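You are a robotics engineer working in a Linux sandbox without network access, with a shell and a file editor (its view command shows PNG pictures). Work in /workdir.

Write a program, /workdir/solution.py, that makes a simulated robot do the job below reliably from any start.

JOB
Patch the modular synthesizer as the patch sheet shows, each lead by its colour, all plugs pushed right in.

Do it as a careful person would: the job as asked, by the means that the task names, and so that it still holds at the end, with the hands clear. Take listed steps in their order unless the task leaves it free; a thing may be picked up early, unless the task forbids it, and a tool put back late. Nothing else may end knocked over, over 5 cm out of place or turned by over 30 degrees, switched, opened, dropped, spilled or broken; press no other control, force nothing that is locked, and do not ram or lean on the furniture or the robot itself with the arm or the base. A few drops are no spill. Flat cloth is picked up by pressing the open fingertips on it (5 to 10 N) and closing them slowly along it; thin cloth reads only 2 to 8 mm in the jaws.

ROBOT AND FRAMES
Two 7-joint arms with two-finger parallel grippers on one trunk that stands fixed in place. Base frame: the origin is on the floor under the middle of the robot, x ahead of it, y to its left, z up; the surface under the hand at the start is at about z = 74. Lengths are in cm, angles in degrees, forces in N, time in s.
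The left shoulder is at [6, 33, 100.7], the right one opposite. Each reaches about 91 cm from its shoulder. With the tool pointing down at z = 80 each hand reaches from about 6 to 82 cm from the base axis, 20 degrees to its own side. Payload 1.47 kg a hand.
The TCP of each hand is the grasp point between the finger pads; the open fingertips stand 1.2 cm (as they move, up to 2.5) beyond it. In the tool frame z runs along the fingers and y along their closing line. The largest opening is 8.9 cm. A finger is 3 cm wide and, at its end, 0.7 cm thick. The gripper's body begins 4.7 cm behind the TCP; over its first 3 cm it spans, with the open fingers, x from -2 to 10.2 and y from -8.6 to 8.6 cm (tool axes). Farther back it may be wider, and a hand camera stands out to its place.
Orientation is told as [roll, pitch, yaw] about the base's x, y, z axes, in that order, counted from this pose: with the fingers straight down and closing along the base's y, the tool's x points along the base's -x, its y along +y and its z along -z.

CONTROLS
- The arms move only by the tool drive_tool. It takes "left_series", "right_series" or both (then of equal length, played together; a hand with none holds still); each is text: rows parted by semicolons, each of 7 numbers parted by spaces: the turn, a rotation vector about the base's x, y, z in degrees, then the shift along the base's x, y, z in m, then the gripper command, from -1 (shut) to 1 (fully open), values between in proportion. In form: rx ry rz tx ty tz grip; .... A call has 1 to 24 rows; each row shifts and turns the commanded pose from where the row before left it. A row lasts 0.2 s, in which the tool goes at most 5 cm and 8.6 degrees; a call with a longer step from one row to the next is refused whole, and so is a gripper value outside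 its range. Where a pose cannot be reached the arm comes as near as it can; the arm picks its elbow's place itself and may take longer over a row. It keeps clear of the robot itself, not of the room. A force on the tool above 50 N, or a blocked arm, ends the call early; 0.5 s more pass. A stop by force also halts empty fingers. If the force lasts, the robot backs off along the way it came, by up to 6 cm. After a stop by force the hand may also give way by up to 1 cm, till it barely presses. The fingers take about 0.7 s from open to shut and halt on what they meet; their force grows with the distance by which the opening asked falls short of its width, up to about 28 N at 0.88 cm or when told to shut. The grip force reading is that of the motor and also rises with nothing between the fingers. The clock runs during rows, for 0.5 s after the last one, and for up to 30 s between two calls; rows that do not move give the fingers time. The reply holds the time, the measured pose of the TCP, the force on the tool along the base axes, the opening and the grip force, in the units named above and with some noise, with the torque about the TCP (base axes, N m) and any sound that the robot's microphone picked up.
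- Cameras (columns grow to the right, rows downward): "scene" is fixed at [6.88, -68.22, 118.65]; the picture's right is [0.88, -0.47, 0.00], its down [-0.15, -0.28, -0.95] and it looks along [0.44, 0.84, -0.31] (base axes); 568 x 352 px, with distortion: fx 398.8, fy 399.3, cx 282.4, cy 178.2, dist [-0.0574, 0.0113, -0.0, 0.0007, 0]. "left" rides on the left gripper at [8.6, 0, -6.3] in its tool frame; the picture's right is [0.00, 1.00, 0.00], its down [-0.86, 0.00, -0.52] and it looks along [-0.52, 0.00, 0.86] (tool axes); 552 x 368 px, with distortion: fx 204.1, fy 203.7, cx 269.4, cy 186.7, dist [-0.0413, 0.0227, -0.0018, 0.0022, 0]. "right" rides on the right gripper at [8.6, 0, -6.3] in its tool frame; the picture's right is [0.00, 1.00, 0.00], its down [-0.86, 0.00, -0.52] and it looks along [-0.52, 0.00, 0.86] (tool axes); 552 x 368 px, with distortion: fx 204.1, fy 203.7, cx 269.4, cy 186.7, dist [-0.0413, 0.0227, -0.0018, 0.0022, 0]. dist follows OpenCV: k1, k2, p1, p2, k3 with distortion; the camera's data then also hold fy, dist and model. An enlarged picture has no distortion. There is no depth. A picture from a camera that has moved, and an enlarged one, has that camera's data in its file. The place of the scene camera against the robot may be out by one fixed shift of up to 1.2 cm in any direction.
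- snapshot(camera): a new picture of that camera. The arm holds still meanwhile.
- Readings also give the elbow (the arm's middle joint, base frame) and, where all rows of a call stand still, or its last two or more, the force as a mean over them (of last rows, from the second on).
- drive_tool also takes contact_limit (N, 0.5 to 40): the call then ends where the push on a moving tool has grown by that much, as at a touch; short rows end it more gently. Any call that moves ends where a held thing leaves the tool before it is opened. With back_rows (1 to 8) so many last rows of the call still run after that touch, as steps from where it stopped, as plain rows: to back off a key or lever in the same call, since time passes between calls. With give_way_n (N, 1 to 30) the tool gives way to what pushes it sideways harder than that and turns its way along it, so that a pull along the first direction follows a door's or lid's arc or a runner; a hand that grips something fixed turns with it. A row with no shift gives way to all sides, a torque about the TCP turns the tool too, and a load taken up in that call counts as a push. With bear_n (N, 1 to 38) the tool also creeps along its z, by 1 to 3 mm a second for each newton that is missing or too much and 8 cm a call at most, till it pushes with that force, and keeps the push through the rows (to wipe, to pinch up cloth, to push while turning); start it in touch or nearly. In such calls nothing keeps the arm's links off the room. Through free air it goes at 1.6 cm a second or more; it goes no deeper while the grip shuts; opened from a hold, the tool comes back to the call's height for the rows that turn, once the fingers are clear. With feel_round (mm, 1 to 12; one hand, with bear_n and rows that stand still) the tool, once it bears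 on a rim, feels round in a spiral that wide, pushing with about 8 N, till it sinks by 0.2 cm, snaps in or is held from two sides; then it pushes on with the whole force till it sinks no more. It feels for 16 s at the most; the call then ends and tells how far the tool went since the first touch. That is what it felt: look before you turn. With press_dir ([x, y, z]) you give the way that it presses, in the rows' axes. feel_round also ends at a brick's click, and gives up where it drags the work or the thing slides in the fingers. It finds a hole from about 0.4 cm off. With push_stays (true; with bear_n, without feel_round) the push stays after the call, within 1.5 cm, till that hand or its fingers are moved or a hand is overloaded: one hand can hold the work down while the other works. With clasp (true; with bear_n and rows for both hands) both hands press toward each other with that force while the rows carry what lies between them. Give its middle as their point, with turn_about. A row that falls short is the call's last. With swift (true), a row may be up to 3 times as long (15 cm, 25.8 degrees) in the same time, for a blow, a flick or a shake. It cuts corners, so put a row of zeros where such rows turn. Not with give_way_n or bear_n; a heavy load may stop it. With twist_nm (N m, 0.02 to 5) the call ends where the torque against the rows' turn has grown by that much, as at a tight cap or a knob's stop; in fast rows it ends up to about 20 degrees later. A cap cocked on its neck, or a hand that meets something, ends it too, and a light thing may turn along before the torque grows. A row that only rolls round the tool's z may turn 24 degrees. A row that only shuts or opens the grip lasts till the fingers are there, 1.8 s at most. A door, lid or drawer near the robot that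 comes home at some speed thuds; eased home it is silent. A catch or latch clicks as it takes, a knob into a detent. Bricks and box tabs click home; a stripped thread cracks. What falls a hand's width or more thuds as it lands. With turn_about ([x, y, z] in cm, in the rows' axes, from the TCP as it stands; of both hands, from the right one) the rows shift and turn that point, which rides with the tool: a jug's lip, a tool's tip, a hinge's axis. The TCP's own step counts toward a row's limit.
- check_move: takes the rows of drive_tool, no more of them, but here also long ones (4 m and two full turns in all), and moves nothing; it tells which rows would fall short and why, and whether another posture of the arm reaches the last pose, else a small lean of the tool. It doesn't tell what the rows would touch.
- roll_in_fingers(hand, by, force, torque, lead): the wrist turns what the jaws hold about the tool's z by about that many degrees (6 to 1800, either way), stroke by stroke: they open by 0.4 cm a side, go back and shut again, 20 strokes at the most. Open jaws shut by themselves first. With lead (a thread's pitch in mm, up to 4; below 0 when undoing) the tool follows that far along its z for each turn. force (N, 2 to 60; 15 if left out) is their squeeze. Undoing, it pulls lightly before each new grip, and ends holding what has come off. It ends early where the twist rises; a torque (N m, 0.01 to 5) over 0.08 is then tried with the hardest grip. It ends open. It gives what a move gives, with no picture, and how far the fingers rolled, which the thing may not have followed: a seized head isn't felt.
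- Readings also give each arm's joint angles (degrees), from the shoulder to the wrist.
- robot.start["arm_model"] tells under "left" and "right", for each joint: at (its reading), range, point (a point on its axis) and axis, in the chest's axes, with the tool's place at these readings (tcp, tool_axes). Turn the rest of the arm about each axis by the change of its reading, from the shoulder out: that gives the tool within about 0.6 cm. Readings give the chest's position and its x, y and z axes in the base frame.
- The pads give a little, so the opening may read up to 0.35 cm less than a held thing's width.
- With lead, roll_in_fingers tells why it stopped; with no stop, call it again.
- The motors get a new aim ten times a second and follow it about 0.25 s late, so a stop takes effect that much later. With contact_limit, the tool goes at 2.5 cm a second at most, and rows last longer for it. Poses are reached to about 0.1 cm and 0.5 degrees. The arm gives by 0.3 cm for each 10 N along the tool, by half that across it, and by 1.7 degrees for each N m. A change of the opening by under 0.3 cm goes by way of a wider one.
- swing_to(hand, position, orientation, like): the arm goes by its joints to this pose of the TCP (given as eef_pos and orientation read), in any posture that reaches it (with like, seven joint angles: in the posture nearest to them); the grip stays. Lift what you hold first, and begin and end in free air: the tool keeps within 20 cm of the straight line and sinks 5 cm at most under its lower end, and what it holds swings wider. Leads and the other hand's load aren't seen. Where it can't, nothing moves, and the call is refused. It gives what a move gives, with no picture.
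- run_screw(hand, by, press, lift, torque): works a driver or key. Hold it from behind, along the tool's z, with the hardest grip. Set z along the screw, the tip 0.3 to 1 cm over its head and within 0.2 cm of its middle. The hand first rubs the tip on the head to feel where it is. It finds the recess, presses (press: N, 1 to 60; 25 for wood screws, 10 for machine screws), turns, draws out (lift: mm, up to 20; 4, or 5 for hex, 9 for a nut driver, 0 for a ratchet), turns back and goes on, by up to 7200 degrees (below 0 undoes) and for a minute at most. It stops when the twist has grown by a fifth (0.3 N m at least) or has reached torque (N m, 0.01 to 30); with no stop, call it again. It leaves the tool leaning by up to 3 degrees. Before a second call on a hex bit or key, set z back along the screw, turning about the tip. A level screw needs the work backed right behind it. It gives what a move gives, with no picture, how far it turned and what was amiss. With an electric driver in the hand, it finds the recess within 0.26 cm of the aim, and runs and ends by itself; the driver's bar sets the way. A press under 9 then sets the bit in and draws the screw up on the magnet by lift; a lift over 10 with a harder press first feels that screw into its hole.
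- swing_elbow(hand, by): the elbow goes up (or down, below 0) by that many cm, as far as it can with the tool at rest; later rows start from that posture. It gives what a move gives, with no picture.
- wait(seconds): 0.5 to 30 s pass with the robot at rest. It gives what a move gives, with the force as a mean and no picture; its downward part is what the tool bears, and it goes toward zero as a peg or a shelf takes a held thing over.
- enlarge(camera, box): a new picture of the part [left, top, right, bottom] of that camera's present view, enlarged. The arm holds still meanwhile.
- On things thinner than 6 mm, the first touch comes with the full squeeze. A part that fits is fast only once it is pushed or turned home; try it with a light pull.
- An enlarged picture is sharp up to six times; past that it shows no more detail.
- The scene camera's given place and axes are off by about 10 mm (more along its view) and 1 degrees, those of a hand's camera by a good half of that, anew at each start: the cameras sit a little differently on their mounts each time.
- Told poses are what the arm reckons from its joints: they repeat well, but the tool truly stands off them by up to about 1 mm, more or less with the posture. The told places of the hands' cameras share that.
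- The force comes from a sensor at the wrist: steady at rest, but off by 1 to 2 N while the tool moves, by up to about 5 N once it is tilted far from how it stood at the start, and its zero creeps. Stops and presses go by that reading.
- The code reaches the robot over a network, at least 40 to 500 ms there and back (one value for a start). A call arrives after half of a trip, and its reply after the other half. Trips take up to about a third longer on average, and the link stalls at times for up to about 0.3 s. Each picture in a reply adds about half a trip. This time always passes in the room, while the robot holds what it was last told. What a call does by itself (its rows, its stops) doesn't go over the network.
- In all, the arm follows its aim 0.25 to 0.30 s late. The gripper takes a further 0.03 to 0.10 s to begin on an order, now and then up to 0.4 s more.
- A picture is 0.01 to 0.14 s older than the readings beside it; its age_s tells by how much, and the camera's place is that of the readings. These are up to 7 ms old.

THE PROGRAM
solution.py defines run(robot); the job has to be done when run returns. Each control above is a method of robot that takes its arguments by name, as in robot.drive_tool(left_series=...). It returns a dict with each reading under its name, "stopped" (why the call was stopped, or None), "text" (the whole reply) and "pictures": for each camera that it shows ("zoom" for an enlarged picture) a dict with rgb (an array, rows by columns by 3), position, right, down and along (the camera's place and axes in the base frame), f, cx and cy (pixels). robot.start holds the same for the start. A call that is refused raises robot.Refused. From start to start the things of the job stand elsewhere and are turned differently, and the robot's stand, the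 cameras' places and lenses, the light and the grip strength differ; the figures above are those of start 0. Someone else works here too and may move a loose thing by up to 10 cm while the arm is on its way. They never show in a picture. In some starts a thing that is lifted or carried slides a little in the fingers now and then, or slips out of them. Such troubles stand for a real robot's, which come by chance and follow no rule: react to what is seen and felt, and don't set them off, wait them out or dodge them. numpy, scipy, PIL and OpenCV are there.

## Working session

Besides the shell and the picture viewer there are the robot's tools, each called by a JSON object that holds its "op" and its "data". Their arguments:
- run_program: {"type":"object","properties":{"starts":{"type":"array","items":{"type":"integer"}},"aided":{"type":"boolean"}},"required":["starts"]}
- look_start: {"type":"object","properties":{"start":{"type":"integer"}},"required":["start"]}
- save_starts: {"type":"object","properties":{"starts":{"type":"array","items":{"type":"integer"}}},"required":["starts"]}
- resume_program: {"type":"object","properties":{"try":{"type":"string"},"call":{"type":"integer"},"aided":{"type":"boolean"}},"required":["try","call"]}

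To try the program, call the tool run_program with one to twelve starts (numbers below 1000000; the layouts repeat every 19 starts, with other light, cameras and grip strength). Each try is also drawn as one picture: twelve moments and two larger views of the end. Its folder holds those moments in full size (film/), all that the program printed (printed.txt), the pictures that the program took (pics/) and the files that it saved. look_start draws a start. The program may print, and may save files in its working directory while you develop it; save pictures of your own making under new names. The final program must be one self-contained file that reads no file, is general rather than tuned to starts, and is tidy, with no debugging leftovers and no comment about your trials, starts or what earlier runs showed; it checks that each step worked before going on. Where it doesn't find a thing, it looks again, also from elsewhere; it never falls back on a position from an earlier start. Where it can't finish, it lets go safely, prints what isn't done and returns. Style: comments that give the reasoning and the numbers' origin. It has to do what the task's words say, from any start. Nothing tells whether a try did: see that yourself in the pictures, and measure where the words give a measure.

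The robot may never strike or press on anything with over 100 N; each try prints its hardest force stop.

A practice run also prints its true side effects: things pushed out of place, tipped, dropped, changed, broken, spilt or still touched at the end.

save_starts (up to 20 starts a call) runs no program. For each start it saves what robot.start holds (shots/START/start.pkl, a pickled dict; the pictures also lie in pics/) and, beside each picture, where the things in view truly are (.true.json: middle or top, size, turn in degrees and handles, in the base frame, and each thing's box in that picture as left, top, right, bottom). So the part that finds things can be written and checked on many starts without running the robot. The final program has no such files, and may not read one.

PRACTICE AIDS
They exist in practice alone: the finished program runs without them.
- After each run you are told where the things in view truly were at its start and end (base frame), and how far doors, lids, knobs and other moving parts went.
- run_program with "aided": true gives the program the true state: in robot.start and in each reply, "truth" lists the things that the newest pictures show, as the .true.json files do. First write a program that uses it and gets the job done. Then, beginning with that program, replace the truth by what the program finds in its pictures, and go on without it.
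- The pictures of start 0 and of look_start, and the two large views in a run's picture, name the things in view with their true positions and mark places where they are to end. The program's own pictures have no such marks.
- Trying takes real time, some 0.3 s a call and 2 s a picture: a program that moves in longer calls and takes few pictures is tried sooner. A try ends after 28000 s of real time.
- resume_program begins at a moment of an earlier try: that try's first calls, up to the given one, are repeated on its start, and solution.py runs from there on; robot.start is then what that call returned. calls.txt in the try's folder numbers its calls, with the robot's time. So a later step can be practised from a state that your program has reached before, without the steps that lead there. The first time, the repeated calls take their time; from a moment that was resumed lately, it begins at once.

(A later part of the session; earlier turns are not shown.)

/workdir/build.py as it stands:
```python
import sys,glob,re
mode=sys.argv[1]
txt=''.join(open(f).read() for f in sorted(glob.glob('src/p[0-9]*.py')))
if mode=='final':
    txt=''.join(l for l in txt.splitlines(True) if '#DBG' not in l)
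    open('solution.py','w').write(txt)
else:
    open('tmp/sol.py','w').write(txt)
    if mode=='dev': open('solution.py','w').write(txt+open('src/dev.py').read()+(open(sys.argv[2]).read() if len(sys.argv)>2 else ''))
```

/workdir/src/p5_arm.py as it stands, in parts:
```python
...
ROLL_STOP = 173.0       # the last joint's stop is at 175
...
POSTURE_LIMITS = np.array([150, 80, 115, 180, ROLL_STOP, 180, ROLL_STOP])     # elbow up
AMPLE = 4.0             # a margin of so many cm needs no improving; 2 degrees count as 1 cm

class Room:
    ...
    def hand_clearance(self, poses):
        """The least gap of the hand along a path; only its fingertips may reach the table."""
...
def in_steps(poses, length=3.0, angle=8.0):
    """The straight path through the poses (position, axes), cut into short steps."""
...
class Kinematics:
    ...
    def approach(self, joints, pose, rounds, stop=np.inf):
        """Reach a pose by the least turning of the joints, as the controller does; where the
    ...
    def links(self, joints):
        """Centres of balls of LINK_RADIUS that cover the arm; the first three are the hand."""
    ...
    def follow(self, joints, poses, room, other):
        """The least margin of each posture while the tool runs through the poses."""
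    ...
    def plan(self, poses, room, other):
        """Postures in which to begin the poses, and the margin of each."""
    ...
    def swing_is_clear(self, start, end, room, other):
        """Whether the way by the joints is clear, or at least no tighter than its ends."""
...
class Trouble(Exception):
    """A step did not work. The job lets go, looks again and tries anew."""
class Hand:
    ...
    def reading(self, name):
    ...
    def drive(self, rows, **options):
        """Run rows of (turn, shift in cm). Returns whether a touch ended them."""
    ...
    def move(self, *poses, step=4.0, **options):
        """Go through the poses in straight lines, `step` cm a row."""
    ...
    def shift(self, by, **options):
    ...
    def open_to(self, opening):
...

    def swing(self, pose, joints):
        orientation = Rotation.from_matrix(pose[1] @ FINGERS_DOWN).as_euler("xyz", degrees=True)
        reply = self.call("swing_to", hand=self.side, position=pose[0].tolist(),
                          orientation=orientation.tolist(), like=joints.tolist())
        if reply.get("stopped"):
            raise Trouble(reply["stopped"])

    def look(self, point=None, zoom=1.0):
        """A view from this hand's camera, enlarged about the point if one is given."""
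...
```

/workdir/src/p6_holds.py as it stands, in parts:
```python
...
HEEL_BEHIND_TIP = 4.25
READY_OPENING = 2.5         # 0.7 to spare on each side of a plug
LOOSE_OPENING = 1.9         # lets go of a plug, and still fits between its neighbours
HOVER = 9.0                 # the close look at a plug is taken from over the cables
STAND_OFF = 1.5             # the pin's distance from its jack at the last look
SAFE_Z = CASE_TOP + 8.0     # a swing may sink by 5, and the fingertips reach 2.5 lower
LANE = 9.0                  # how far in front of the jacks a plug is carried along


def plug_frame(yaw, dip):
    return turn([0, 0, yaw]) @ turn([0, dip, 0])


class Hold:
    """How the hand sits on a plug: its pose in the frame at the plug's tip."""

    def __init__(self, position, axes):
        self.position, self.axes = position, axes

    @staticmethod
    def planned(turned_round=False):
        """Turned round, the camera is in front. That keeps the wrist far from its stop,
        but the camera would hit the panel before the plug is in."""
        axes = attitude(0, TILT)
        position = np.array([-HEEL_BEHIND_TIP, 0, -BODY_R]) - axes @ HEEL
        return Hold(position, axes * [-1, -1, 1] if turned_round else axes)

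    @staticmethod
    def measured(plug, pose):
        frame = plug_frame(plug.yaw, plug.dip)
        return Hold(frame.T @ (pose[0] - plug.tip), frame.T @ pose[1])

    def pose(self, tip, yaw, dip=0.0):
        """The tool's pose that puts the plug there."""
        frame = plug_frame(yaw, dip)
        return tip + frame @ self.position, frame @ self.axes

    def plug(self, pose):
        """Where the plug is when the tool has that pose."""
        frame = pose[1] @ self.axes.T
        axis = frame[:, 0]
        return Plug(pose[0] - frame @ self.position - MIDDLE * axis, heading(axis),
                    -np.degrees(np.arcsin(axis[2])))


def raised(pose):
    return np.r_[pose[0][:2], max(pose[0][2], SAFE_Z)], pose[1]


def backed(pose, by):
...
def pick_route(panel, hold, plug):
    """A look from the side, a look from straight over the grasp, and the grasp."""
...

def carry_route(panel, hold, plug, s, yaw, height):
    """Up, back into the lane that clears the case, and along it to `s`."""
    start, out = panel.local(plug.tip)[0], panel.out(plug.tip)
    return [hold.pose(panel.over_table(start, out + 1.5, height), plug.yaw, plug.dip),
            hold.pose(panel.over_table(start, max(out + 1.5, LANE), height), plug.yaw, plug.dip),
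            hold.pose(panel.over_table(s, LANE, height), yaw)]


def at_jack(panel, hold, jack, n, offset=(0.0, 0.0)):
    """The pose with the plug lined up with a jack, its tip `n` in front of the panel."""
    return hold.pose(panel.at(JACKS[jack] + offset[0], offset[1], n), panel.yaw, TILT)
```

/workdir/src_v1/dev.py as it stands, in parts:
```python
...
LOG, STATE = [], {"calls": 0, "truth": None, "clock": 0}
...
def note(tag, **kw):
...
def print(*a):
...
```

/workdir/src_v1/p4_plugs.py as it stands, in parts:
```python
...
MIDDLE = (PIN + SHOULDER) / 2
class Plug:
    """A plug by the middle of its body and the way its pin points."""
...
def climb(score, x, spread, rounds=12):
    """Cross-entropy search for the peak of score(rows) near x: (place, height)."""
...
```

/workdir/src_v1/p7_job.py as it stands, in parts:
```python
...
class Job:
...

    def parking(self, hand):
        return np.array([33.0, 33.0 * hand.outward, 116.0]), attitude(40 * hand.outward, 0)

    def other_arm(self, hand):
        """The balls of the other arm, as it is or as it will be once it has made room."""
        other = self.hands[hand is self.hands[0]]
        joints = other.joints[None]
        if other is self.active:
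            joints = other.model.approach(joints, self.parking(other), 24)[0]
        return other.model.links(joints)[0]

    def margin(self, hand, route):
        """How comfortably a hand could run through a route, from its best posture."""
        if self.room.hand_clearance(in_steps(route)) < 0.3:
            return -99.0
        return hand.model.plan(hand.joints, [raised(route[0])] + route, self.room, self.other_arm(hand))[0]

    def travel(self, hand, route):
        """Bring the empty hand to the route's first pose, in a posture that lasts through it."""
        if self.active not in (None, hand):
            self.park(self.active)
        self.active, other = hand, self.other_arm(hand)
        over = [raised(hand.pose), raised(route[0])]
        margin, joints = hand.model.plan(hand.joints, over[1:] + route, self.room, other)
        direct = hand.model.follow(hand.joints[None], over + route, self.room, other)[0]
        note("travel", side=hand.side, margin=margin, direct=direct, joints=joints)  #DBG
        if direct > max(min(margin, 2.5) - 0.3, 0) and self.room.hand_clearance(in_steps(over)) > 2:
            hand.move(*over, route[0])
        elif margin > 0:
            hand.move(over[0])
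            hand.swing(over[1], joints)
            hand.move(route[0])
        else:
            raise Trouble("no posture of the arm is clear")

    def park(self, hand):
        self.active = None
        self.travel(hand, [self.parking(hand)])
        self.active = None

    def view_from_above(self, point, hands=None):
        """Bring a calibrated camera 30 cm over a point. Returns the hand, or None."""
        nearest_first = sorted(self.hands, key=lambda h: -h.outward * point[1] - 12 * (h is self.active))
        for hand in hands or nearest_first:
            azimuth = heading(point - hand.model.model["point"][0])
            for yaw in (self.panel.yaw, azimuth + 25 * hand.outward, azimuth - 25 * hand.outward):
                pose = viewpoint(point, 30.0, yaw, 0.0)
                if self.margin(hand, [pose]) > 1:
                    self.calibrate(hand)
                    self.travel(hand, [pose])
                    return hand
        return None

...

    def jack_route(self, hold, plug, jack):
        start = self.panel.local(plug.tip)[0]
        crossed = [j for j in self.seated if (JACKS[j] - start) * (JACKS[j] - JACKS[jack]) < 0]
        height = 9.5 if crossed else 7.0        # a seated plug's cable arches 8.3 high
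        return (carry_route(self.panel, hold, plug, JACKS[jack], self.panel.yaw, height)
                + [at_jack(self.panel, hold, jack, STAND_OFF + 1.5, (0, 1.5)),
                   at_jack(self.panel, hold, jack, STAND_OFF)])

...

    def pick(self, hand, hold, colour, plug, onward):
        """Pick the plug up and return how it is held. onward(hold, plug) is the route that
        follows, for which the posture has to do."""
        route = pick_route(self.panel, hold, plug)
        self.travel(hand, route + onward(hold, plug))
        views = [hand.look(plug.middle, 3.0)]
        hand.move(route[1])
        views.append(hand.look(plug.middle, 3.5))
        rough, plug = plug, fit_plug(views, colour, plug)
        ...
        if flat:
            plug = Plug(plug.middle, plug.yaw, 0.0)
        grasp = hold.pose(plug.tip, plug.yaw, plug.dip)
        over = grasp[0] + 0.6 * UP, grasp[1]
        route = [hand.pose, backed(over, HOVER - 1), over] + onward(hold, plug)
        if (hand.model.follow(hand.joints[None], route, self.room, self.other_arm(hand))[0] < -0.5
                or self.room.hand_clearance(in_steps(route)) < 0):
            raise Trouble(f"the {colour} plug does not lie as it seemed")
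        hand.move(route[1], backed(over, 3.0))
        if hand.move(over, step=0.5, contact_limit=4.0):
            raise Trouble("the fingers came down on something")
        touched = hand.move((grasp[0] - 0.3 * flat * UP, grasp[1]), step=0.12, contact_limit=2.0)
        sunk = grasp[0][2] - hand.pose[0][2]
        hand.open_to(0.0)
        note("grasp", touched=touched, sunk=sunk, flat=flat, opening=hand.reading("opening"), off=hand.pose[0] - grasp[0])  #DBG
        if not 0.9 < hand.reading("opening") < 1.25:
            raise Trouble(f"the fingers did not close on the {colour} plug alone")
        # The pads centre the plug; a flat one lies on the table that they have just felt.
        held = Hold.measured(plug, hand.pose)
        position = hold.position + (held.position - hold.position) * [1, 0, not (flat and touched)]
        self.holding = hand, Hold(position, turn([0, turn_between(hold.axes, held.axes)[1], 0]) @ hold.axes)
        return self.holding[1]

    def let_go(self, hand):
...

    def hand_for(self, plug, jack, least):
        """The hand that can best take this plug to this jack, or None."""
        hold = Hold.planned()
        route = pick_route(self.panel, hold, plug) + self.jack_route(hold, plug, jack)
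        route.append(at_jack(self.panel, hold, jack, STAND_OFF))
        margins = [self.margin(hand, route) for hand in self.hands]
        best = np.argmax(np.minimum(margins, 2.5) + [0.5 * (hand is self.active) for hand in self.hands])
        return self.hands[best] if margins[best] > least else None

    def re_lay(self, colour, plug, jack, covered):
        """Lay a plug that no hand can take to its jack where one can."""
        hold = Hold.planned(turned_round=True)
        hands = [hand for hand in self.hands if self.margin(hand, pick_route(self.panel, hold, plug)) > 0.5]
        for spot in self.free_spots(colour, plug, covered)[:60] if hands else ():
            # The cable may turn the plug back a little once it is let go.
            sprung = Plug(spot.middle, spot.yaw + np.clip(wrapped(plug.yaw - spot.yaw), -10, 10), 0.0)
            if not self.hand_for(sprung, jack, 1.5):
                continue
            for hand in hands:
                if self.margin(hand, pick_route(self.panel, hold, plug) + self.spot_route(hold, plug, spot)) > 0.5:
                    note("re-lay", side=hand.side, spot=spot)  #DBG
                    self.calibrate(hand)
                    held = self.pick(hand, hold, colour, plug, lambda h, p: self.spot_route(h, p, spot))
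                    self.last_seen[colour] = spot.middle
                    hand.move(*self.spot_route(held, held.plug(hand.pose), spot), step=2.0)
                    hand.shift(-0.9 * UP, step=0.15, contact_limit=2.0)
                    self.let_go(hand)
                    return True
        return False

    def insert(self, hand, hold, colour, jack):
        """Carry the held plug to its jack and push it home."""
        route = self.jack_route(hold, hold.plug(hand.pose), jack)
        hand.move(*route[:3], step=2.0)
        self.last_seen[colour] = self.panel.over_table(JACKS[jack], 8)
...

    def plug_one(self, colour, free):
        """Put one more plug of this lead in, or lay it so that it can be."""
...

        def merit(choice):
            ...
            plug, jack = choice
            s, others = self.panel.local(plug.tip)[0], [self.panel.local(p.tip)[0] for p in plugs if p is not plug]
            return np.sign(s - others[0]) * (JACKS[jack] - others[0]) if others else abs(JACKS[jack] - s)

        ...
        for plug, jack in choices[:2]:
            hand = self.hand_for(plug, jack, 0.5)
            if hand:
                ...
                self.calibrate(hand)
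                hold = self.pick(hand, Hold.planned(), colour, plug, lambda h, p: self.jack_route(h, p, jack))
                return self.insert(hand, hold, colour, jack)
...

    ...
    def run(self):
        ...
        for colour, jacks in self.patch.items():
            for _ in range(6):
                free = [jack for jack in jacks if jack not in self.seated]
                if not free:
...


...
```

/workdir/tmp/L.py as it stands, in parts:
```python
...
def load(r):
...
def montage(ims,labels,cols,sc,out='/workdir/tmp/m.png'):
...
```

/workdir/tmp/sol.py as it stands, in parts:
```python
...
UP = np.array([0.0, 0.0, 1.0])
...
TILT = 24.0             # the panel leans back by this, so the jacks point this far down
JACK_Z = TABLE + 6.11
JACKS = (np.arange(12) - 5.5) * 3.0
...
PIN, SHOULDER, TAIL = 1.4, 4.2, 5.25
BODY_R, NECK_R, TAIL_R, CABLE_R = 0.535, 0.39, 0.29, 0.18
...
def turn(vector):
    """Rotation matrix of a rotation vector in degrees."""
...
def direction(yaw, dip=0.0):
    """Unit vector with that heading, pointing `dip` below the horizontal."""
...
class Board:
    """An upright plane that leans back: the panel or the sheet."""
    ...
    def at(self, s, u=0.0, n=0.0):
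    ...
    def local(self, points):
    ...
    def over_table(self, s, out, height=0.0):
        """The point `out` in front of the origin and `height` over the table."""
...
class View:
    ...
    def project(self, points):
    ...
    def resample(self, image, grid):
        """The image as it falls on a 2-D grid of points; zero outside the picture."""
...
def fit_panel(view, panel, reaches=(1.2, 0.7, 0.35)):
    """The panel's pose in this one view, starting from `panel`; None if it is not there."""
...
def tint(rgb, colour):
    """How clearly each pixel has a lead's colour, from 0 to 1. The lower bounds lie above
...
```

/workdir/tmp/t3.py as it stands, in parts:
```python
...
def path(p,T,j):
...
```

View /workdir/tmp/m.png

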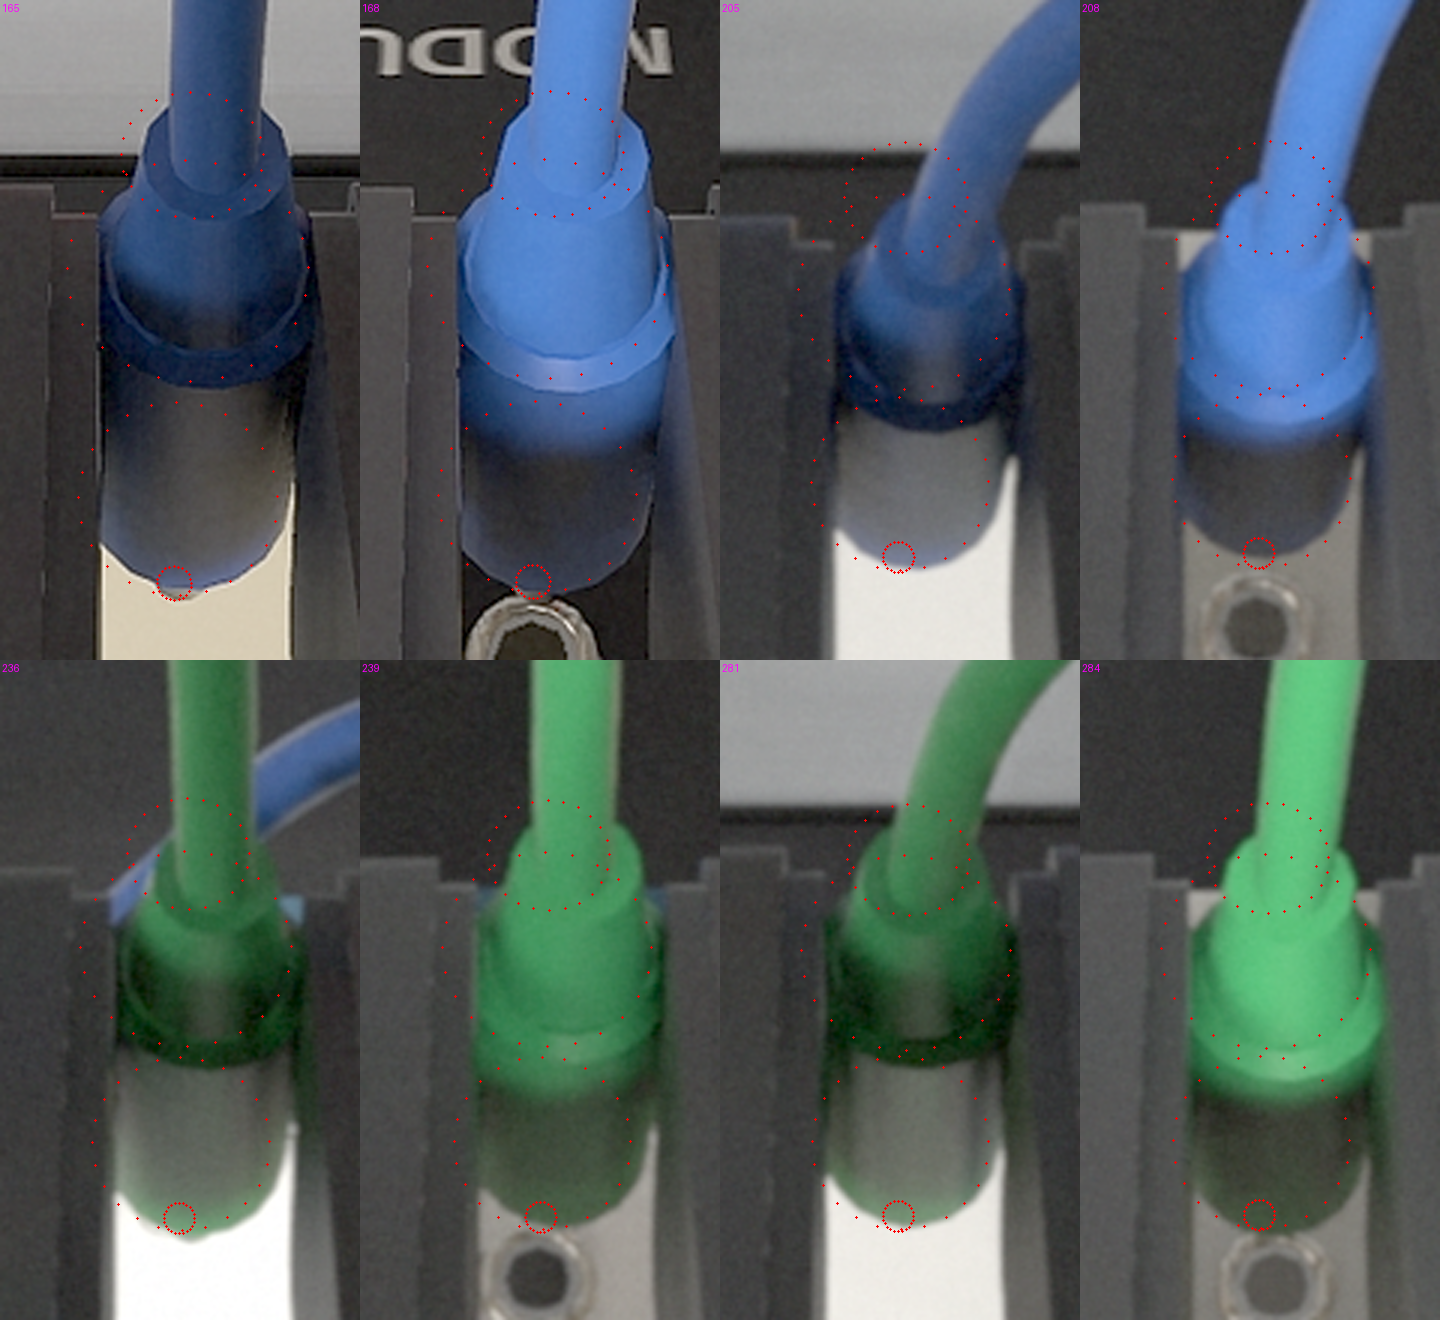

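```bash
cd /workdir && python3 - <<'E'
s=open('src/p4_plugs.py').read()
s+='''

def plug_frame(yaw, dip):
    """Axes of a plug as columns: forward, to its left, up."""
    return np.stack([direction(yaw, dip), direction(yaw + 90), direction(yaw, dip - 90)], -1)


def arcs(*rows):
    """Mirrored points on rings round a plug: (distance behind the tip, radius, angle from its top)."""
    return np.array([(d, r, sign * a) for d, r, angles in rows for a in angles for sign in (-1, 1)], float)


# What the hand's camera sees of a held plug's silhouette, from behind and between the pads.
REAR_ARCS = arcs((TAIL, TAIL_R, (95, 110, 125, 135)), (4.9, 0.32, (100,)), (4.6, 0.38, (120,)),
                 (SHOULDER, BODY_R, (110, 120, 130)))
FRONT_ARC = arcs((PIN, 0.5, (5, 15, 25, 35, 45)))


def fit_held(view, colour, plug, along=0.3):
    """A plug between the pads, where it was expected as `plug`, give or take `along` lengthwise.
    Its rear shows its colour; its front lies in the hand's shadow and needs a light ground."""
    rgb = cv2.GaussianBlur(view.rgb.astype(np.float32), (0, 0), 1.2)
    rear, front = tint(rgb, colour) * np.sqrt(rgb.max(2)), -np.log(rgb.min(2) + 10)
    rear /= np.percentile(rear, 99.5) + 1e-6
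    spread = np.array([along, 0.15, 0.3, 1.0, 6.0])       # forward, left, up, yaw, dip

    def placed(rows):
        return (plug.middle + rows[:, :3] @ plug_frame(plug.yaw, plug.dip).T,
                plug.yaw + rows[:, 3], plug.dip + rows[:, 4])

    def contrast(image, points, rows, margin):
        middles, yaw, dip = placed(rows)
        behind, radius, angle = points[:, 0], points[:, 1], np.radians(points[:, 2])
        inner, outer = (view.resample(image, middles[:, None] + np.c_[
            MIDDLE - behind, r * np.sin(angle), r * np.cos(angle)] @ plug_frame(yaw, dip).transpose(0, 2, 1))
            for r in (radius - margin, radius + margin))
        return np.minimum(inner - outer, 0.8).mean(1)

    def score(rows, margin):
        return (contrast(rear, REAR_ARCS, rows, margin) + contrast(front, FRONT_ARC, rows, margin)
                - 0.02 * ((rows / spread) ** 2).sum(1))

    row, _ = climb(lambda rows: score(rows, 0.14), np.zeros(5), spread)
    row, _ = climb(lambda rows: score(rows, 0.05), row, spread / 3)
    seen = min(contrast(image, points, row[None], 0.08)[0] for image, points in ((rear, REAR_ARCS), (front, FRONT_ARC)))
    return Plug(*(value[0] for value in placed(row[None])), seen)
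'''
open('src/p4_plugs.py','w').write(s)

s=open('src/p6_holds.py').read()
s=s.replace('''def plug_frame(yaw, dip):
    return turn([0, 0, yaw]) @ turn([0, dip, 0])


''','')
a=s.index('def carry_route'); b=s.index('def at_jack')
s=s[:a]+'''def carry_route(panel, hold, plug, s, yaw, dip):
    """Up and back, into the lane that clears the case, and along it to `s`."""
    lifted = plug.tip - 3 * direction(plug.yaw)
    start, out = panel.local(np.r_[lifted[:2], JACK_Z])[0], panel.out(lifted)
    return [hold.pose(panel.over_table(start, out, 7.0), plug.yaw, plug.dip),
            hold.pose(panel.over_table(start, max(out, LANE), CARRY_HEIGHT), plug.yaw, (plug.dip + dip) / 2),
            hold.pose(panel.over_table(s, LANE, CARRY_HEIGHT), yaw, dip)]


'''+s[b:]
s=s.replace('READY_OPENING = 2.5         # 0.7 to spare','READY_OPENING = 2.3         # 0.6 to spare')
s=s.replace('''LANE = 9.0 ''','''CARRY_HEIGHT = 9.5          # a seated plug's cable arches 8.5 over the table
LANE = 9.0 ''')
s=s.replace('''STAND_OFF = 1.5             # the pin's distance from its jack at the last look
''','''SIGHTING = (4.0, 3.5)       # (u, n) of the tip: the ground behind the plug's front is bare panel
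LIGHT_JACKS = (0, 4, 5, 9, 10)      # those of the light modules, without a dark label
''')
s=s.replace('''def at_jack(panel, hold, jack, n, offset=(0.0, 0.0)):
    """The pose with the plug lined up with a jack, its tip `n` in front of the panel."""
    return hold.pose(panel.at(JACKS[jack] + offset[0], offset[1], n), panel.yaw, TILT)''','''def at_jack(panel, hold, jack, u, n, aside=0.0):
    """The pose with the plug square to the panel and its tip `u` over a jack, `n` in front of it."""
    return hold.pose(panel.at(JACKS[jack] + aside, u, n), panel.yaw, TILT)''')
open('src/p6_holds.py','w').write(s)

s=open('src/p5_arm.py').read()
s=s.replace('''    def swing(self, pose, joints):
        orientation''','''    def swing(self, joints, pose=None):
        pose = pose or self.model.pose(joints)
        orientation''')
s=s.replace("AMPLE = 4.0 ","PARKED = np.array([0, -45, 0, 122, 0, 103, -120.0])       # drawn in, 30 cm before the shoulder\nAMPLE = 3.0 ")
open('src/p5_arm.py','w').write(s)

s=open('src/p7_job.py').read()
a=s.index('    def parking'); b=s.index('    def view_from_above')
s=s[:a]+'''    def other_arm(self, hand):
        """The balls of the other arm, as it is or as it will be once it has made room."""
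        other = self.hands[hand is self.hands[0]]
        return other.model.links((PARKED if other is self.active else other.joints)[None])[0]

    def margin(self, hand, route):
        """How comfortably a hand could run through a route, from its best posture."""
        if self.room.hand_clearance(in_steps(route)) < 0.3:
            return -99.0
        return hand.model.plan([raised(route[0])] + route, self.room, self.other_arm(hand))[1].max(initial=-99.0)

    def swing_way(self, hand, start, end):
        """Postures to swing through, straight or by way of the parked one; None if neither is clear."""
        rolls = [np.r_[PARKED[:6], np.clip(joints[6], -160, 160)] for joints in (start, end)]
        for way in ([end], [rolls[1], end], [rolls[0], end], [*rolls, end]):
            if all(hand.model.swing_is_clear(a, b, self.room, self.other_arm(hand)) for a, b in zip([start] + way, way)):
                return way
        return None

    def travel(self, hand, route):
        """Bring the empty hand to the route's first pose, in a posture that lasts through it."""
        if self.active not in (None, hand):
            self.park(self.active)
        self.active, other, model = hand, self.other_arm(hand), hand.model
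        over = [raised(hand.pose), raised(route[0])]
        postures, margins = model.plan(over[1:] + route, self.room, other)
        direct = model.follow(hand.joints[None], over + route, self.room, other)[0]
        note("travel", side=hand.side, margin=margins.max(initial=-99.0), direct=direct, joints=hand.joints)  #DBG
        if (direct > max(margins.max(initial=0) - 0.7, 0) and (np.abs(hand.joints) < POSTURE_LIMITS + 3).all()
                and self.room.hand_clearance(in_steps(over)) > 2):
            hand.move(*over, route[0])
            return
        # Of equally clear postures, the one that leaves the joints nearest to their middles.
        merits = margins - np.abs(postures - PARKED)[:, :6].sum(1) / 150
        hand.move(over[0])
        for k in np.argsort(-merits):
            way = margins[k] > 0 and self.swing_way(hand, hand.joints, postures[k])
            if way:
                for joints in way[:-1]:
                    hand.swing(joints)
                hand.swing(way[-1], over[1])
                note("swung", n=len(way), margin=margins[k], aim=postures[k], off=hand.joints - postures[k])  #DBG
                hand.move(route[0])
                return
        raise Trouble("no posture of the arm is clear")

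    def park(self, hand):
        self.active = hand
        hand.move(raised(hand.pose))
        for joints in self.swing_way(hand, hand.joints, PARKED) or [PARKED]:
            hand.swing(joints)
        self.active = None

'''+s[b:]
s=s.replace('hand.model.model["point"][0]','hand.model.shoulder')
a=s.index('    def jack_route'); b=s.index('    def pick(')
s=s[:a]+'''    def sighting_jack(self, colour, jack):
        """The nearest jack in front of which a held plug stands out from its ground."""
        return min((j for j in LIGHT_JACKS if self.seated.get(j) != colour), key=lambda j: abs(j - jack))

    def jack_route(self, hold, colour, plug, jack):
        column = self.sighting_jack(colour, jack)
        return (carry_route(self.panel, hold, plug, JACKS[column], self.panel.yaw, TILT)
                + [at_jack(self.panel, hold, column, *SIGHTING), at_jack(self.panel, hold, jack, 2.5, 2.5),
                   at_jack(self.panel, hold, jack, 0.0, 0.0)])

    def spot_route(self, hold, plug, spot):
        return (carry_route(self.panel, hold, plug, self.panel.local(spot.tip)[0], spot.yaw, 0.0)
                + [hold.pose(spot.tip + height * UP, spot.yaw) for height in (4.0, 0.6)])

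'''+s[b:]
s=s.replace('''        note("grasp", touched''','''        note("joints", q=hand.joints, predicted=predicted - hand.joints)  #DBG
        note("grasp", touched''')
s=s.replace('''        hand.move(route[1], backed(over, 3.0))
''','''        predicted = hand.joints[None]  #DBG
        for p in in_steps(route[:3]): predicted = hand.model.approach(predicted, p, 3, ROLL_STOP)[0]  #DBG
        hand.move(route[1], backed(over, 3.0))
''')
a=s.index('    def hand_for'); b=s.index('    def re_lay')
s=s[:a]+'''    def hand_for(self, colour, plug, jack, least):
        """The hand that can best take this plug to this jack, or None."""
        hold = Hold.planned()
        route = pick_route(self.panel, hold, plug) + self.jack_route(hold, colour, plug, jack)
        margins = [self.margin(hand, route) for hand in self.hands]
        best = np.argmax(np.minimum(margins, 2.5) + [0.5 * (hand is self.active) for hand in self.hands])
        return self.hands[best] if margins[best] > least else None

'''+s[b:]
s=s.replace('self.hand_for(sprung, jack, 1.5)','self.hand_for(colour, sprung, jack, 1.5)').replace('self.hand_for(plug, jack, 0.5)','self.hand_for(colour, plug, jack, 0.3)')
s=s.replace('self.jack_route(h, p, jack)','self.jack_route(h, colour, p, jack)')
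a=s.index('    def insert'); b=s.index('    def plug_one')
s=s[:a]+'''    def sight(self, hand, hold, colour, jack, along):
        """Measure the plug in the fingers and its jack with the same camera: (hold, panel)."""
        hand.move(at_jack(self.panel, hold, self.sighting_jack(colour, jack), *SIGHTING), step=1.5)
        expected = hold.plug(hand.pose)
        view = hand.look(expected.middle, 5.0)
        plug = fit_held(view, colour, expected, along)
        note("in hand", view=view, colour=colour, expected=expected, plug=plug, d=(plug.tip - expected.tip) @ plug_frame(expected.yaw, expected.dip), pose=hand.pose)  #DBG
        if plug.score > 0.15:
            hold = Hold.measured(plug, hand.pose)
        hand.move(at_jack(self.panel, hold, jack, 2.5, 2.5), at_jack(self.panel, hold, jack, 0.0, 1.5), step=1.5)
        view = hand.look(self.panel.at(JACKS[jack]), 1.5)
        seen = fit_panel(view, self.panel, (0.7, 0.35, 0.2))
        note("stand-off", view=view, panel=self.panel, seen=seen, jack=jack, d=None if seen is None else self.panel.local(seen.at(JACKS[jack])) - [JACKS[jack], 0, 0])  #DBG
        if seen is None:
            raise Trouble("the panel is not where it was")
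        return hold, Board(self.panel.origin + seen.at(JACKS[jack]) - self.panel.at(JACKS[jack]), self.panel.yaw, TILT)

    def press(self, hand, panel, zero, tip):
        """Push along the jack's axis till it bears PUSH. Returns whether the jack's spring snapped."""
        snapped = False
        STATE["presses"] = STATE.get("presses", -1) + 1  #DBG
        if STATE["presses"] % 4 >= 2:  #DBG
            hand.drive([(np.zeros(3), np.zeros(3))] * 5, bear_n=15, give_way_n=2, press_dir=(-panel.normal).tolist())  #DBG
            note("bear", tip=tip(), force=panel.axes @ (hand.reading("wrist_force") - zero), text=self.readings["text"].split("chest axes")[-1][60:260], stopped=self.readings["stopped"])  #DBG
            return "snap" in self.readings["text"]  #DBG
        for _ in range(12):
            force = panel.axes @ (hand.reading("wrist_force") - zero)
            note("   step", tip=tip(), force=force)  #DBG
            if force[2] > 15:
                break
            hand.drive([(np.zeros(3), np.r_[0.015 * force[:2], -0.3] @ panel.axes)])
            snapped |= "snap" in self.readings["text"]
        hand.drive([(np.zeros(3), force[2] / 20 * panel.normal)])
        note("unloaded", tip=tip(), force=panel.axes @ (hand.reading("wrist_force") - zero))  #DBG
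        return snapped

    def insert(self, hand, hold, colour, jack):
        """Carry the held plug to its jack and push it home."""
        route = self.jack_route(hold, colour, hold.plug(hand.pose), jack)
        predicted = hand.joints[None]  #DBG
        for p in in_steps([hand.pose] + route[:3]): predicted = hand.model.approach(predicted, p, 3, ROLL_STOP)[0]  #DBG
        hand.move(*route[:3], step=2.0)
        note("joints", q=hand.joints, predicted=predicted - hand.joints)  #DBG
        self.last_seen[colour] = self.panel.over_table(JACKS[jack], 8)
        hold, panel = self.sight(hand, hold, colour, jack, 0.3)

        def tip():
            return panel.local(hold.plug(hand.pose).tip) - [JACKS[jack], 0, 0]

        for attempt, (aside, u) in enumerate(((0, 0), (0, 0), (0, 0.25), (0, -0.25), (0.2, 0), (-0.2, 0), (0, 0.5), (0, -0.5))):
            hand.move(at_jack(panel, hold, jack, u, 0.6, aside), step=0.6)
            zero = hand.reading("wrist_force")
            touched = hand.move(at_jack(panel, hold, jack, u, -0.8, aside), step=0.1, contact_limit=4.5)
            note("try", offset=(aside, u), touched=touched, tip=tip(), force=panel.axes @ (hand.reading("wrist_force") - zero))  #DBG
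            if tip()[2] < -0.45:
                break
            # The touch tells how far the pin really sticks out.
            hold = Hold(hold.position - [tip()[2] - 0.05, 0, 0], hold.axes)
            hand.shift(0.8 * panel.normal, step=0.5)
            if attempt == 0:
                hand.move(at_jack(panel, hold, jack, 2.5, 2.5), step=1.5)
                hold, panel = self.sight(hand, hold, colour, jack, 0.1)
        else:
            raise Trouble(f"the {colour} plug does not find its jack")
        self.press(hand, panel, zero, tip)
        self.seated[jack], self.holding = colour, None
        # Now that the jack bears the plug, a fuller grip farther back can push it right home.
        hand.open_to(LOOSE_OPENING)
        hand.shift(0.6 * panel.normal - 0.35 * panel.axes[1], step=0.5)
        hand.open_to(0.0)
        self.press(hand, panel, zero, tip)
        self.let_go(hand)

'''+s[b:]
s=s.replace('''            return np.sign(s - others[0]) * (JACKS[jack] - others[0]) if others else abs(JACKS[jack] - s)''','''            away = np.sign(s - others[0]) * (JACKS[jack] - others[0]) if others else 0
            return min(away, 10) - 0.1 * abs(JACKS[jack] - s)''')
s=s.replace('for _ in range(6):\n                free','for _ in range(5):\n                free')
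open('src/p7_job.py','w').write(s)
E
python3 build.py lib; cat > tmp/t8.py <<'E'
import sys,time; sys.path.insert(0,'/workdir/tmp')
from L import *
ims=[];lab=[]
for r in sys.argv[1:]:
  for c,k in [(c,k) for t,c,k in load(r) if t=='in hand']:
    v,e=k['view'],k.get('expected',k['plug']); t=time.time(); p=fit_held(v,k['colour'],e); t=time.time()-t
    F=plug_frame(e.yaw,e.dip)
    tr=[x for x in v.picture['truth'] if x['name'].startswith(k['colour'])]
    s=''
    if tr:
        x=min(tr,key=lambda x:np.linalg.norm(np.array(x['centre'])-e.middle)); s=f"true mid {(np.array(x['centre'])-0.2*e.axis-e.middle)@F} dip {90-x['tilt']}"
    print(r,c,k['colour'][0],'mid',(p.middle-e.middle)@F,'tip',(p.tip-e.tip)@F,'yaw %.1f dip %.1f sc %.2f'%(p.yaw-e.yaw,p.dip,p.score),s)
    m=v.project(e.middle).astype(int); Z=1600/v.f; w,h=int(v.f*.075),int(v.f*.16)
    x0,y0=m[0]-w,max(m[1]-h,0)
    im=cv2.resize((255*(v.rgb[y0:y0+int(1.7*h),x0:x0+2*w]/255.)**0.6).astype(np.uint8),None,fx=Z,fy=Z,interpolation=cv2.INTER_CUBIC)
    F=plug_frame(p.yaw,p.dip)
    A=np.r_[REAR_ARCS,FRONT_ARC]; a=np.radians(A[:,2]); P=p.tip+np.c_[-A[:,0],A[:,1]*np.sin(a),A[:,1]*np.cos(a)]@F.T
    for q in (v.project(P)-[x0,y0]+.5)*Z: cv2.circle(im,tuple(q.astype(int).tolist()),1,(255,0,255),-1)
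    ims.append(im); lab.append(f'{r}:{c}')
montage(ims,lab,8,0.8)
E
python3 tmp/t8.py 9
```

```text
9 165 b mid [ 0.04  0.07 -0.  ] tip [0.04 0.04 0.02] yaw -0.5 dip -0.7 sc 0.70 true mid [-0.05  0.04 -0.1 ] dip 0
9 168 b mid [ 0.01  0.07 -0.03] tip [ 0.01  0.04 -0.09] yaw -0.6 dip 25.4 sc 0.04 true mid [-0.06  0.14 -0.04] dip 24
9 205 b mid [0.01 0.12 0.09] tip [ 0.    0.09 -0.05] yaw -0.6 dip 3.1 sc 0.63 true mid [ 0.02 -0.    0.09] dip 4
9 208 b mid [-0.04  0.03  0.06] tip [-0.04 -0.01 -0.1 ] yaw -1.0 dip 27.2 sc 0.72 true mid [ 0.04 -0.1  -0.02] dip 27
9 236 g mid [0.2  0.12 0.04] tip [ 0.2   0.11 -0.01] yaw -0.3 dip 0.9 sc 0.75 true mid [ 0.12 -0.02 -0.03] dip 0
9 239 g mid [-0.04  0.13  0.04] tip [-0.04  0.12  0.02] yaw -0.1 dip 24.7 sc 0.73 true mid [ 0.12 -0.05 -0.13] dip 24
9 281 g mid [-0.05  0.07  0.06] tip [-0.05  0.06  0.01] yaw -0.1 dip 1.3 sc 0.68 true mid [ 0.06 -0.04 -0.04] dip 1
9 284 g mid [-0.    0.09  0.1 ] tip [-0.    0.08  0.07] yaw -0.3 dip 24.4 sc 0.73 true mid [-0.01 -0.02  0.04] dip 25
```

View /workdir/tmp/m.png

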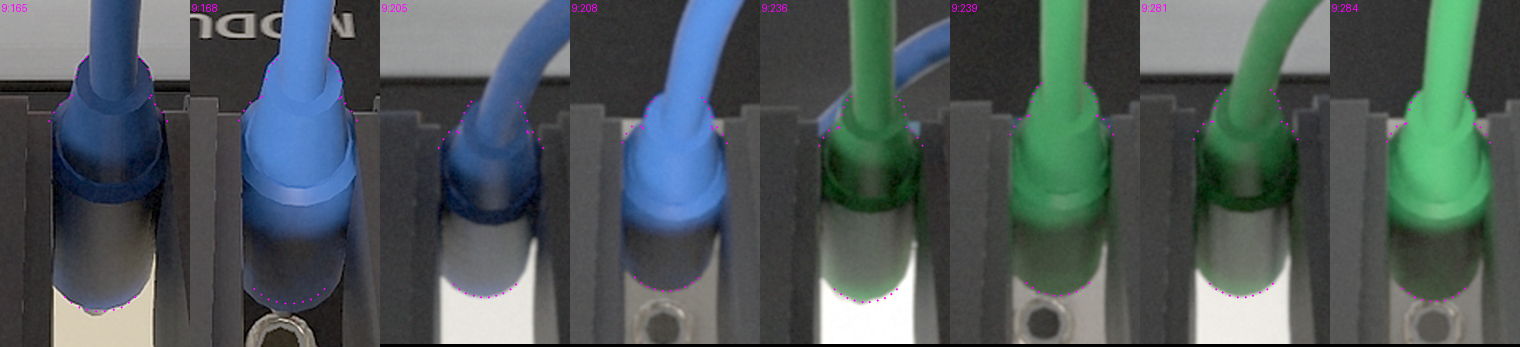

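```bash
cd /workdir && python3 build.py dev && python3 -c "import ast;ast.parse(open('solution.py').read())"
```

```text
(no output)
```

{"op": "run_program", "data": {"starts": [0,2,6], "aided": true}}

```text
start 0: the program ran to its end; ended at 408 s after 290 calls; force stops 0; side effects: none; picture: runs/010_start0/film.png
truly, at the start (base frame, cm): yellow synth lead middle [41.3, 40.6, 74.3]; yellow mini plug middle [48.0, 46.1, 74.5], turned -66.0 degrees; yellow mini plug middle [50.8, 42.5, 74.5], turned -66.0 degrees; red synth lead middle [32.0, 13.6, 74.3]; red mini plug middle [41.1, 17.3, 74.5], turned -81.0 degrees; red mini plug middle [40.6, 12.7, 74.5], turned -81.0 degrees; blue synth lead middle [30.7, 1.6, 74.3]; blue mini plug middle [39.2, 3.3, 74.5], turned -94.0 degrees; blue mini plug middle [40.1, -1.2, 74.5], turned -94.0 degrees; green synth lead middle [42.2, -18.5, 74.3]; green mini plug middle [51.9, -19.5, 74.5], turned -109.0 degrees; green mini plug middle [49.4, -23.3, 74.5], turned -108.0 degrees; amplifier offset knob middle [51.7, -0.9, 85.9], turned to 25.0 degrees (shut -140.0, open 140.0); amplifier gain knob middle [51.8, 3.3, 85.9], turned to -40.0 degrees (shut -140.0, open 140.0); envelope decay knob middle [51.9, 8.7, 85.9], turned to 70.0 degrees (shut -140.0, open 140.0); filter resonance knob middle [52.1, 14.1, 85.9], turned to 25.0 degrees (shut -140.0, open 140.0)
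truly, at the end (base frame, cm): yellow synth lead middle [47.0, 19.4, 80.9]; yellow mini plug middle [49.3, 16.2, 80.6], turned -66.0 degrees; yellow mini plug middle [49.6, 28.2, 80.6], turned -92.0 degrees; red synth lead middle [40.7, 21.1, 82.1]; red mini plug middle [49.4, 22.2, 80.6], turned -93.0 degrees; red mini plug middle [49.4, 19.2, 80.6], turned -116.0 degrees; blue synth lead middle [40.6, 9.9, 81.4]; blue mini plug middle [49.2, 13.2, 80.6], turned -92.0 degrees; blue mini plug middle [48.9, 4.2, 80.6], turned -107.0 degrees; green synth lead middle [41.2, 5.7, 81.8]; green mini plug middle [48.8, 1.2, 80.6], turned -91.0 degrees; green mini plug middle [49.0, 7.2, 80.6], turned -100.0 degrees; lfo rate knob middle [52.6, 29.6, 85.9], turned to -40.0 degrees (shut -140.0, open 140.0); oscillator tune knob middle [52.4, 23.6, 85.9], turned to 25.0 degrees (shut -140.0, open 140.0); stand post middle [41.5, -44.0, 80.2], turned 90.0 degrees; filter frequency knob middle [52.2, 18.2, 85.9], turned to -40.0 degrees (shut -140.0, open 140.0)
truly, parts that move: amplifier offset knob turns from -140 (shut) to 140 (open) degrees: 25 at the start, 25 to 25 on the way, 25 at the end; amplifier gain knob turns from -140 (shut) to 140 (open) degrees: -40 at the start, -40 to -40 on the way, -40 at the end; envelope decay knob turns from -140 (shut) to 140 (open) degrees: 70 at the start, 70 to 70 on the way, 70 at the end; filter resonance knob turns from -140 (shut) to 140 (open) degrees: 25 at the start, 25 to 25 on the way, 25 at the end; lfo rate knob turns from -140 (shut) to 140 (open) degrees: -40 at the start, -40 to -40 on the way, -40 at the end; oscillator tune knob turns from -140 (shut) to 140 (open) degrees: 25 at the start, 25 to 25 on the way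, 25 at the end; filter frequency knob turns from -140 (shut) to 140 (open) degrees: -40 at the start, -40 to -40 on the way, -40 at the end

start 2: the program ran to its end; ended at 8 s after 6 calls; force stops 0; side effects: none; picture: runs/010_start2/film.png
truly, at the start (base frame, cm): yellow synth lead middle [48.0, 30.9, 74.3]; yellow mini plug middle [56.5, 29.1, 74.5], turned -118.0 degrees; yellow mini plug middle [55.6, 24.6, 74.5], turned -118.0 degrees; red synth lead middle [36.4, -1.9, 74.2]; red mini plug middle [45.2, 2.3, 74.5], turned -77.0 degrees; red mini plug middle [45.0, -2.3, 74.5], turned -77.0 degrees; blue synth lead middle [44.2, -11.2, 74.3]; blue mini plug middle [52.5, -9.0, 74.5], turned -90.0 degrees; blue mini plug middle [53.7, -13.4, 74.5], turned -90.0 degrees; green synth lead middle [40.8, -22.5, 74.3]; green mini plug middle [50.5, -24.1, 74.5], turned -112.0 degrees; green mini plug middle [47.7, -27.7, 74.5], turned -111.0 degrees; amplifier offset knob middle [62.9, -16.7, 85.9], turned to 25.0 degrees (shut -140.0, open 140.0); amplifier gain knob middle [63.0, -12.5, 85.9], turned to -40.0 degrees (shut -140.0, open 140.0); oscillator tune knob middle [63.7, 7.9, 85.9], turned to 25.0 degrees (shut -140.0, open 140.0); filter frequency knob middle [63.5, 2.5, 85.9], turned to -40.0 degrees (shut -140.0, open 140.0)
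truly, at the end (base frame, cm): yellow synth lead middle [48.0, 30.9, 74.3]; yellow mini plug middle [56.5, 29.1, 74.5], turned -118.0 degrees; yellow mini plug middle [55.6, 24.6, 74.5], turned -118.0 degrees; red synth lead middle [36.4, -1.9, 74.2]; red mini plug middle [45.2, 2.3, 74.5], turned -77.0 degrees; red mini plug middle [45.0, -2.3, 74.5], turned -77.0 degrees; blue synth lead middle [44.2, -11.2, 74.3]; blue mini plug middle [52.5, -9.0, 74.5], turned -90.0 degrees; blue mini plug middle [53.7, -13.4, 74.5], turned -90.0 degrees; green synth lead middle [40.8, -22.5, 74.3]; green mini plug middle [50.5, -24.1, 74.5], turned -112.0 degrees; green mini plug middle [47.7, -27.7, 74.5], turned -111.0 degrees; amplifier offset knob middle [62.9, -16.7, 85.9], turned to 25.0 degrees (shut -140.0, open 140.0); amplifier gain knob middle [63.0, -12.5, 85.9], turned to -40.0 degrees (shut -140.0, open 140.0); envelope decay knob middle [63.2, -7.1, 85.9], turned to 70.0 degrees (shut -140.0, open 140.0); filter resonance knob middle [63.4, -1.7, 85.9], turned to 25.0 degrees (shut -140.0, open 140.0)
truly, parts that move: amplifier offset knob turns from -140 (shut) to 140 (open) degrees: 25 at the start, 25 to 25 on the way, 25 at the end; amplifier gain knob turns from -140 (shut) to 140 (open) degrees: -40 at the start, -40 to -40 on the way, -40 at the end; oscillator tune knob turns from -140 (shut) to 140 (open) degrees: 25 at the start, 25 to 25 on the way, 25 at the end; filter frequency knob turns from -140 (shut) to 140 (open) degrees: -40 at the start, -40 to -40 on the way, -40 at the end; envelope decay knob turns from -140 (shut) to 140 (open) degrees: 70 at the start, 70 to 70 on the way, 70 at the end; filter resonance knob turns from -140 (shut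) to 140 (open) degrees: 25 at the start, 25 to 25 on the way, 25 at the end
Traceback (most recent call last):
  File "solution.py", line 1335, in run
    _run(Spy(robot))
    ~~~~^^^^^^^^^^^^
  File "solution.py", line 1255, in run
    Job(robot).run()
    ~~~~~~~~~~~~~~^^
  File "solution.py", line 1237, in run
    self.park(hand)
    ~~~~~~~~~^^^^^^
  File "solution.py", line 927, in park
    hand.swing(joints)
    ~~~~~~~~~~^^^^^^^^
  File "solution.py", line 754, in swing
    raise Trouble(reply["stopped"])
<run_path>.Trouble: stopped (left hand): the arm was blocked; the commanded pose is now the measured one

start 6: the program ran to its end; ended at 385 s after 281 calls; force stops 0; side effects: none; picture: runs/010_start6/film.png
truly, at the start (base frame, cm): yellow synth lead middle [44.8, 39.6, 74.3]; yellow mini plug middle [53.1, 37.0, 74.5], turned -123.0 degrees; yellow mini plug middle [51.7, 32.6, 74.5], turned -123.0 degrees; red synth lead middle [36.3, 18.4, 74.3]; red mini plug middle [46.0, 16.8, 74.5], turned -112.0 degrees; red mini plug middle [43.2, 13.2, 74.5], turned -112.0 degrees; blue synth lead middle [35.0, -16.3, 74.3]; blue mini plug middle [43.3, -13.9, 74.5], turned -90.0 degrees; blue mini plug middle [44.5, -18.3, 74.5], turned -90.0 degrees; green synth lead middle [46.6, -25.8, 74.3]; green mini plug middle [56.3, -26.8, 74.5], turned -108.0 degrees; green mini plug middle [53.8, -30.6, 74.5], turned -108.0 degrees; amplifier gain knob middle [55.4, -13.4, 85.9], turned to -40.0 degrees (shut -140.0, open 140.0); amplifier offset knob middle [55.3, -17.6, 85.9], turned to 25.0 degrees (shut -140.0, open 140.0); envelope decay knob middle [55.4, -8.0, 85.9], turned to 70.0 degrees (shut -140.0, open 140.0); lfo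 rate knob middle [55.7, 13.0, 85.9], turned to -40.0 degrees (shut -140.0, open 140.0)
truly, at the end (base frame, cm): yellow synth lead middle [49.8, 2.8, 79.5]; yellow mini plug middle [52.6, -0.5, 80.6], turned -75.0 degrees; yellow mini plug middle [52.8, 11.5, 80.6], turned -85.0 degrees; red synth lead middle [44.3, 6.0, 81.4]; red mini plug middle [48.0, 2.2, 76.4], turned -157.0 degrees; red mini plug middle [52.7, 5.5, 80.6], turned -96.0 degrees; blue synth lead middle [44.1, -7.1, 82.0]; blue mini plug middle [52.6, -3.5, 80.6], turned -91.0 degrees; blue mini plug middle [52.5, -12.5, 80.6], turned -111.0 degrees; green synth lead middle [46.6, -25.8, 74.3]; green mini plug middle [56.3, -26.8, 74.5], turned -108.0 degrees; green mini plug middle [53.8, -30.6, 74.5], turned -108.0 degrees; amplifier offset knob middle [55.3, -17.6, 85.9], turned to 25.0 degrees (shut -140.0, open 140.0); microphone clip middle [46.5, -43.0, 76.6], turned -90.0 degrees; amplifier gain knob middle [55.4, -13.4, 85.9], turned to -40.0 degrees (shut -140.0, open 140.0)
truly, parts that move: amplifier gain knob turns from -140 (shut) to 140 (open) degrees: -40 at the start, -40 to -40 on the way, -40 at the end; amplifier offset knob turns from -140 (shut) to 140 (open) degrees: 25 at the start, 25 to 25 on the way, 25 at the end; envelope decay knob turns from -140 (shut) to 140 (open) degrees: 70 at the start, 70 to 70 on the way, 70 at the end; lfo rate knob turns from -140 (shut) to 140 (open) degrees: -40 at the start, -40 to -40 on the way, -40 at the end; filter resonance knob turns from -140 (shut) to 140 (open) degrees: 25 at the start, 25 to 25 on the way, 25 at the end; filter frequency knob turns from -140 (shut) to 140 (open) degrees: -40 at the start, -40 to -40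 on the way, -40 at the end; oscillator tune knob turns from -140 (shut) to 140 (open) degrees: 25 at the start, 25 to 25 on the way, 25 at the end
83 red: the red plug does not lie as it seemed
179 red: the red plug does not find its jack
183 red: the red plug lies where no hand can take it
187 red: the red plug lies where no hand can take it
253 green: the green plug lies where no hand can take it
257 green: the green plug lies where no hand can take it
261 green: the green plug lies where no hand can take it
265 green: the green plug lies where no hand can take it
269 green: the green plug lies where no hand can take it
```

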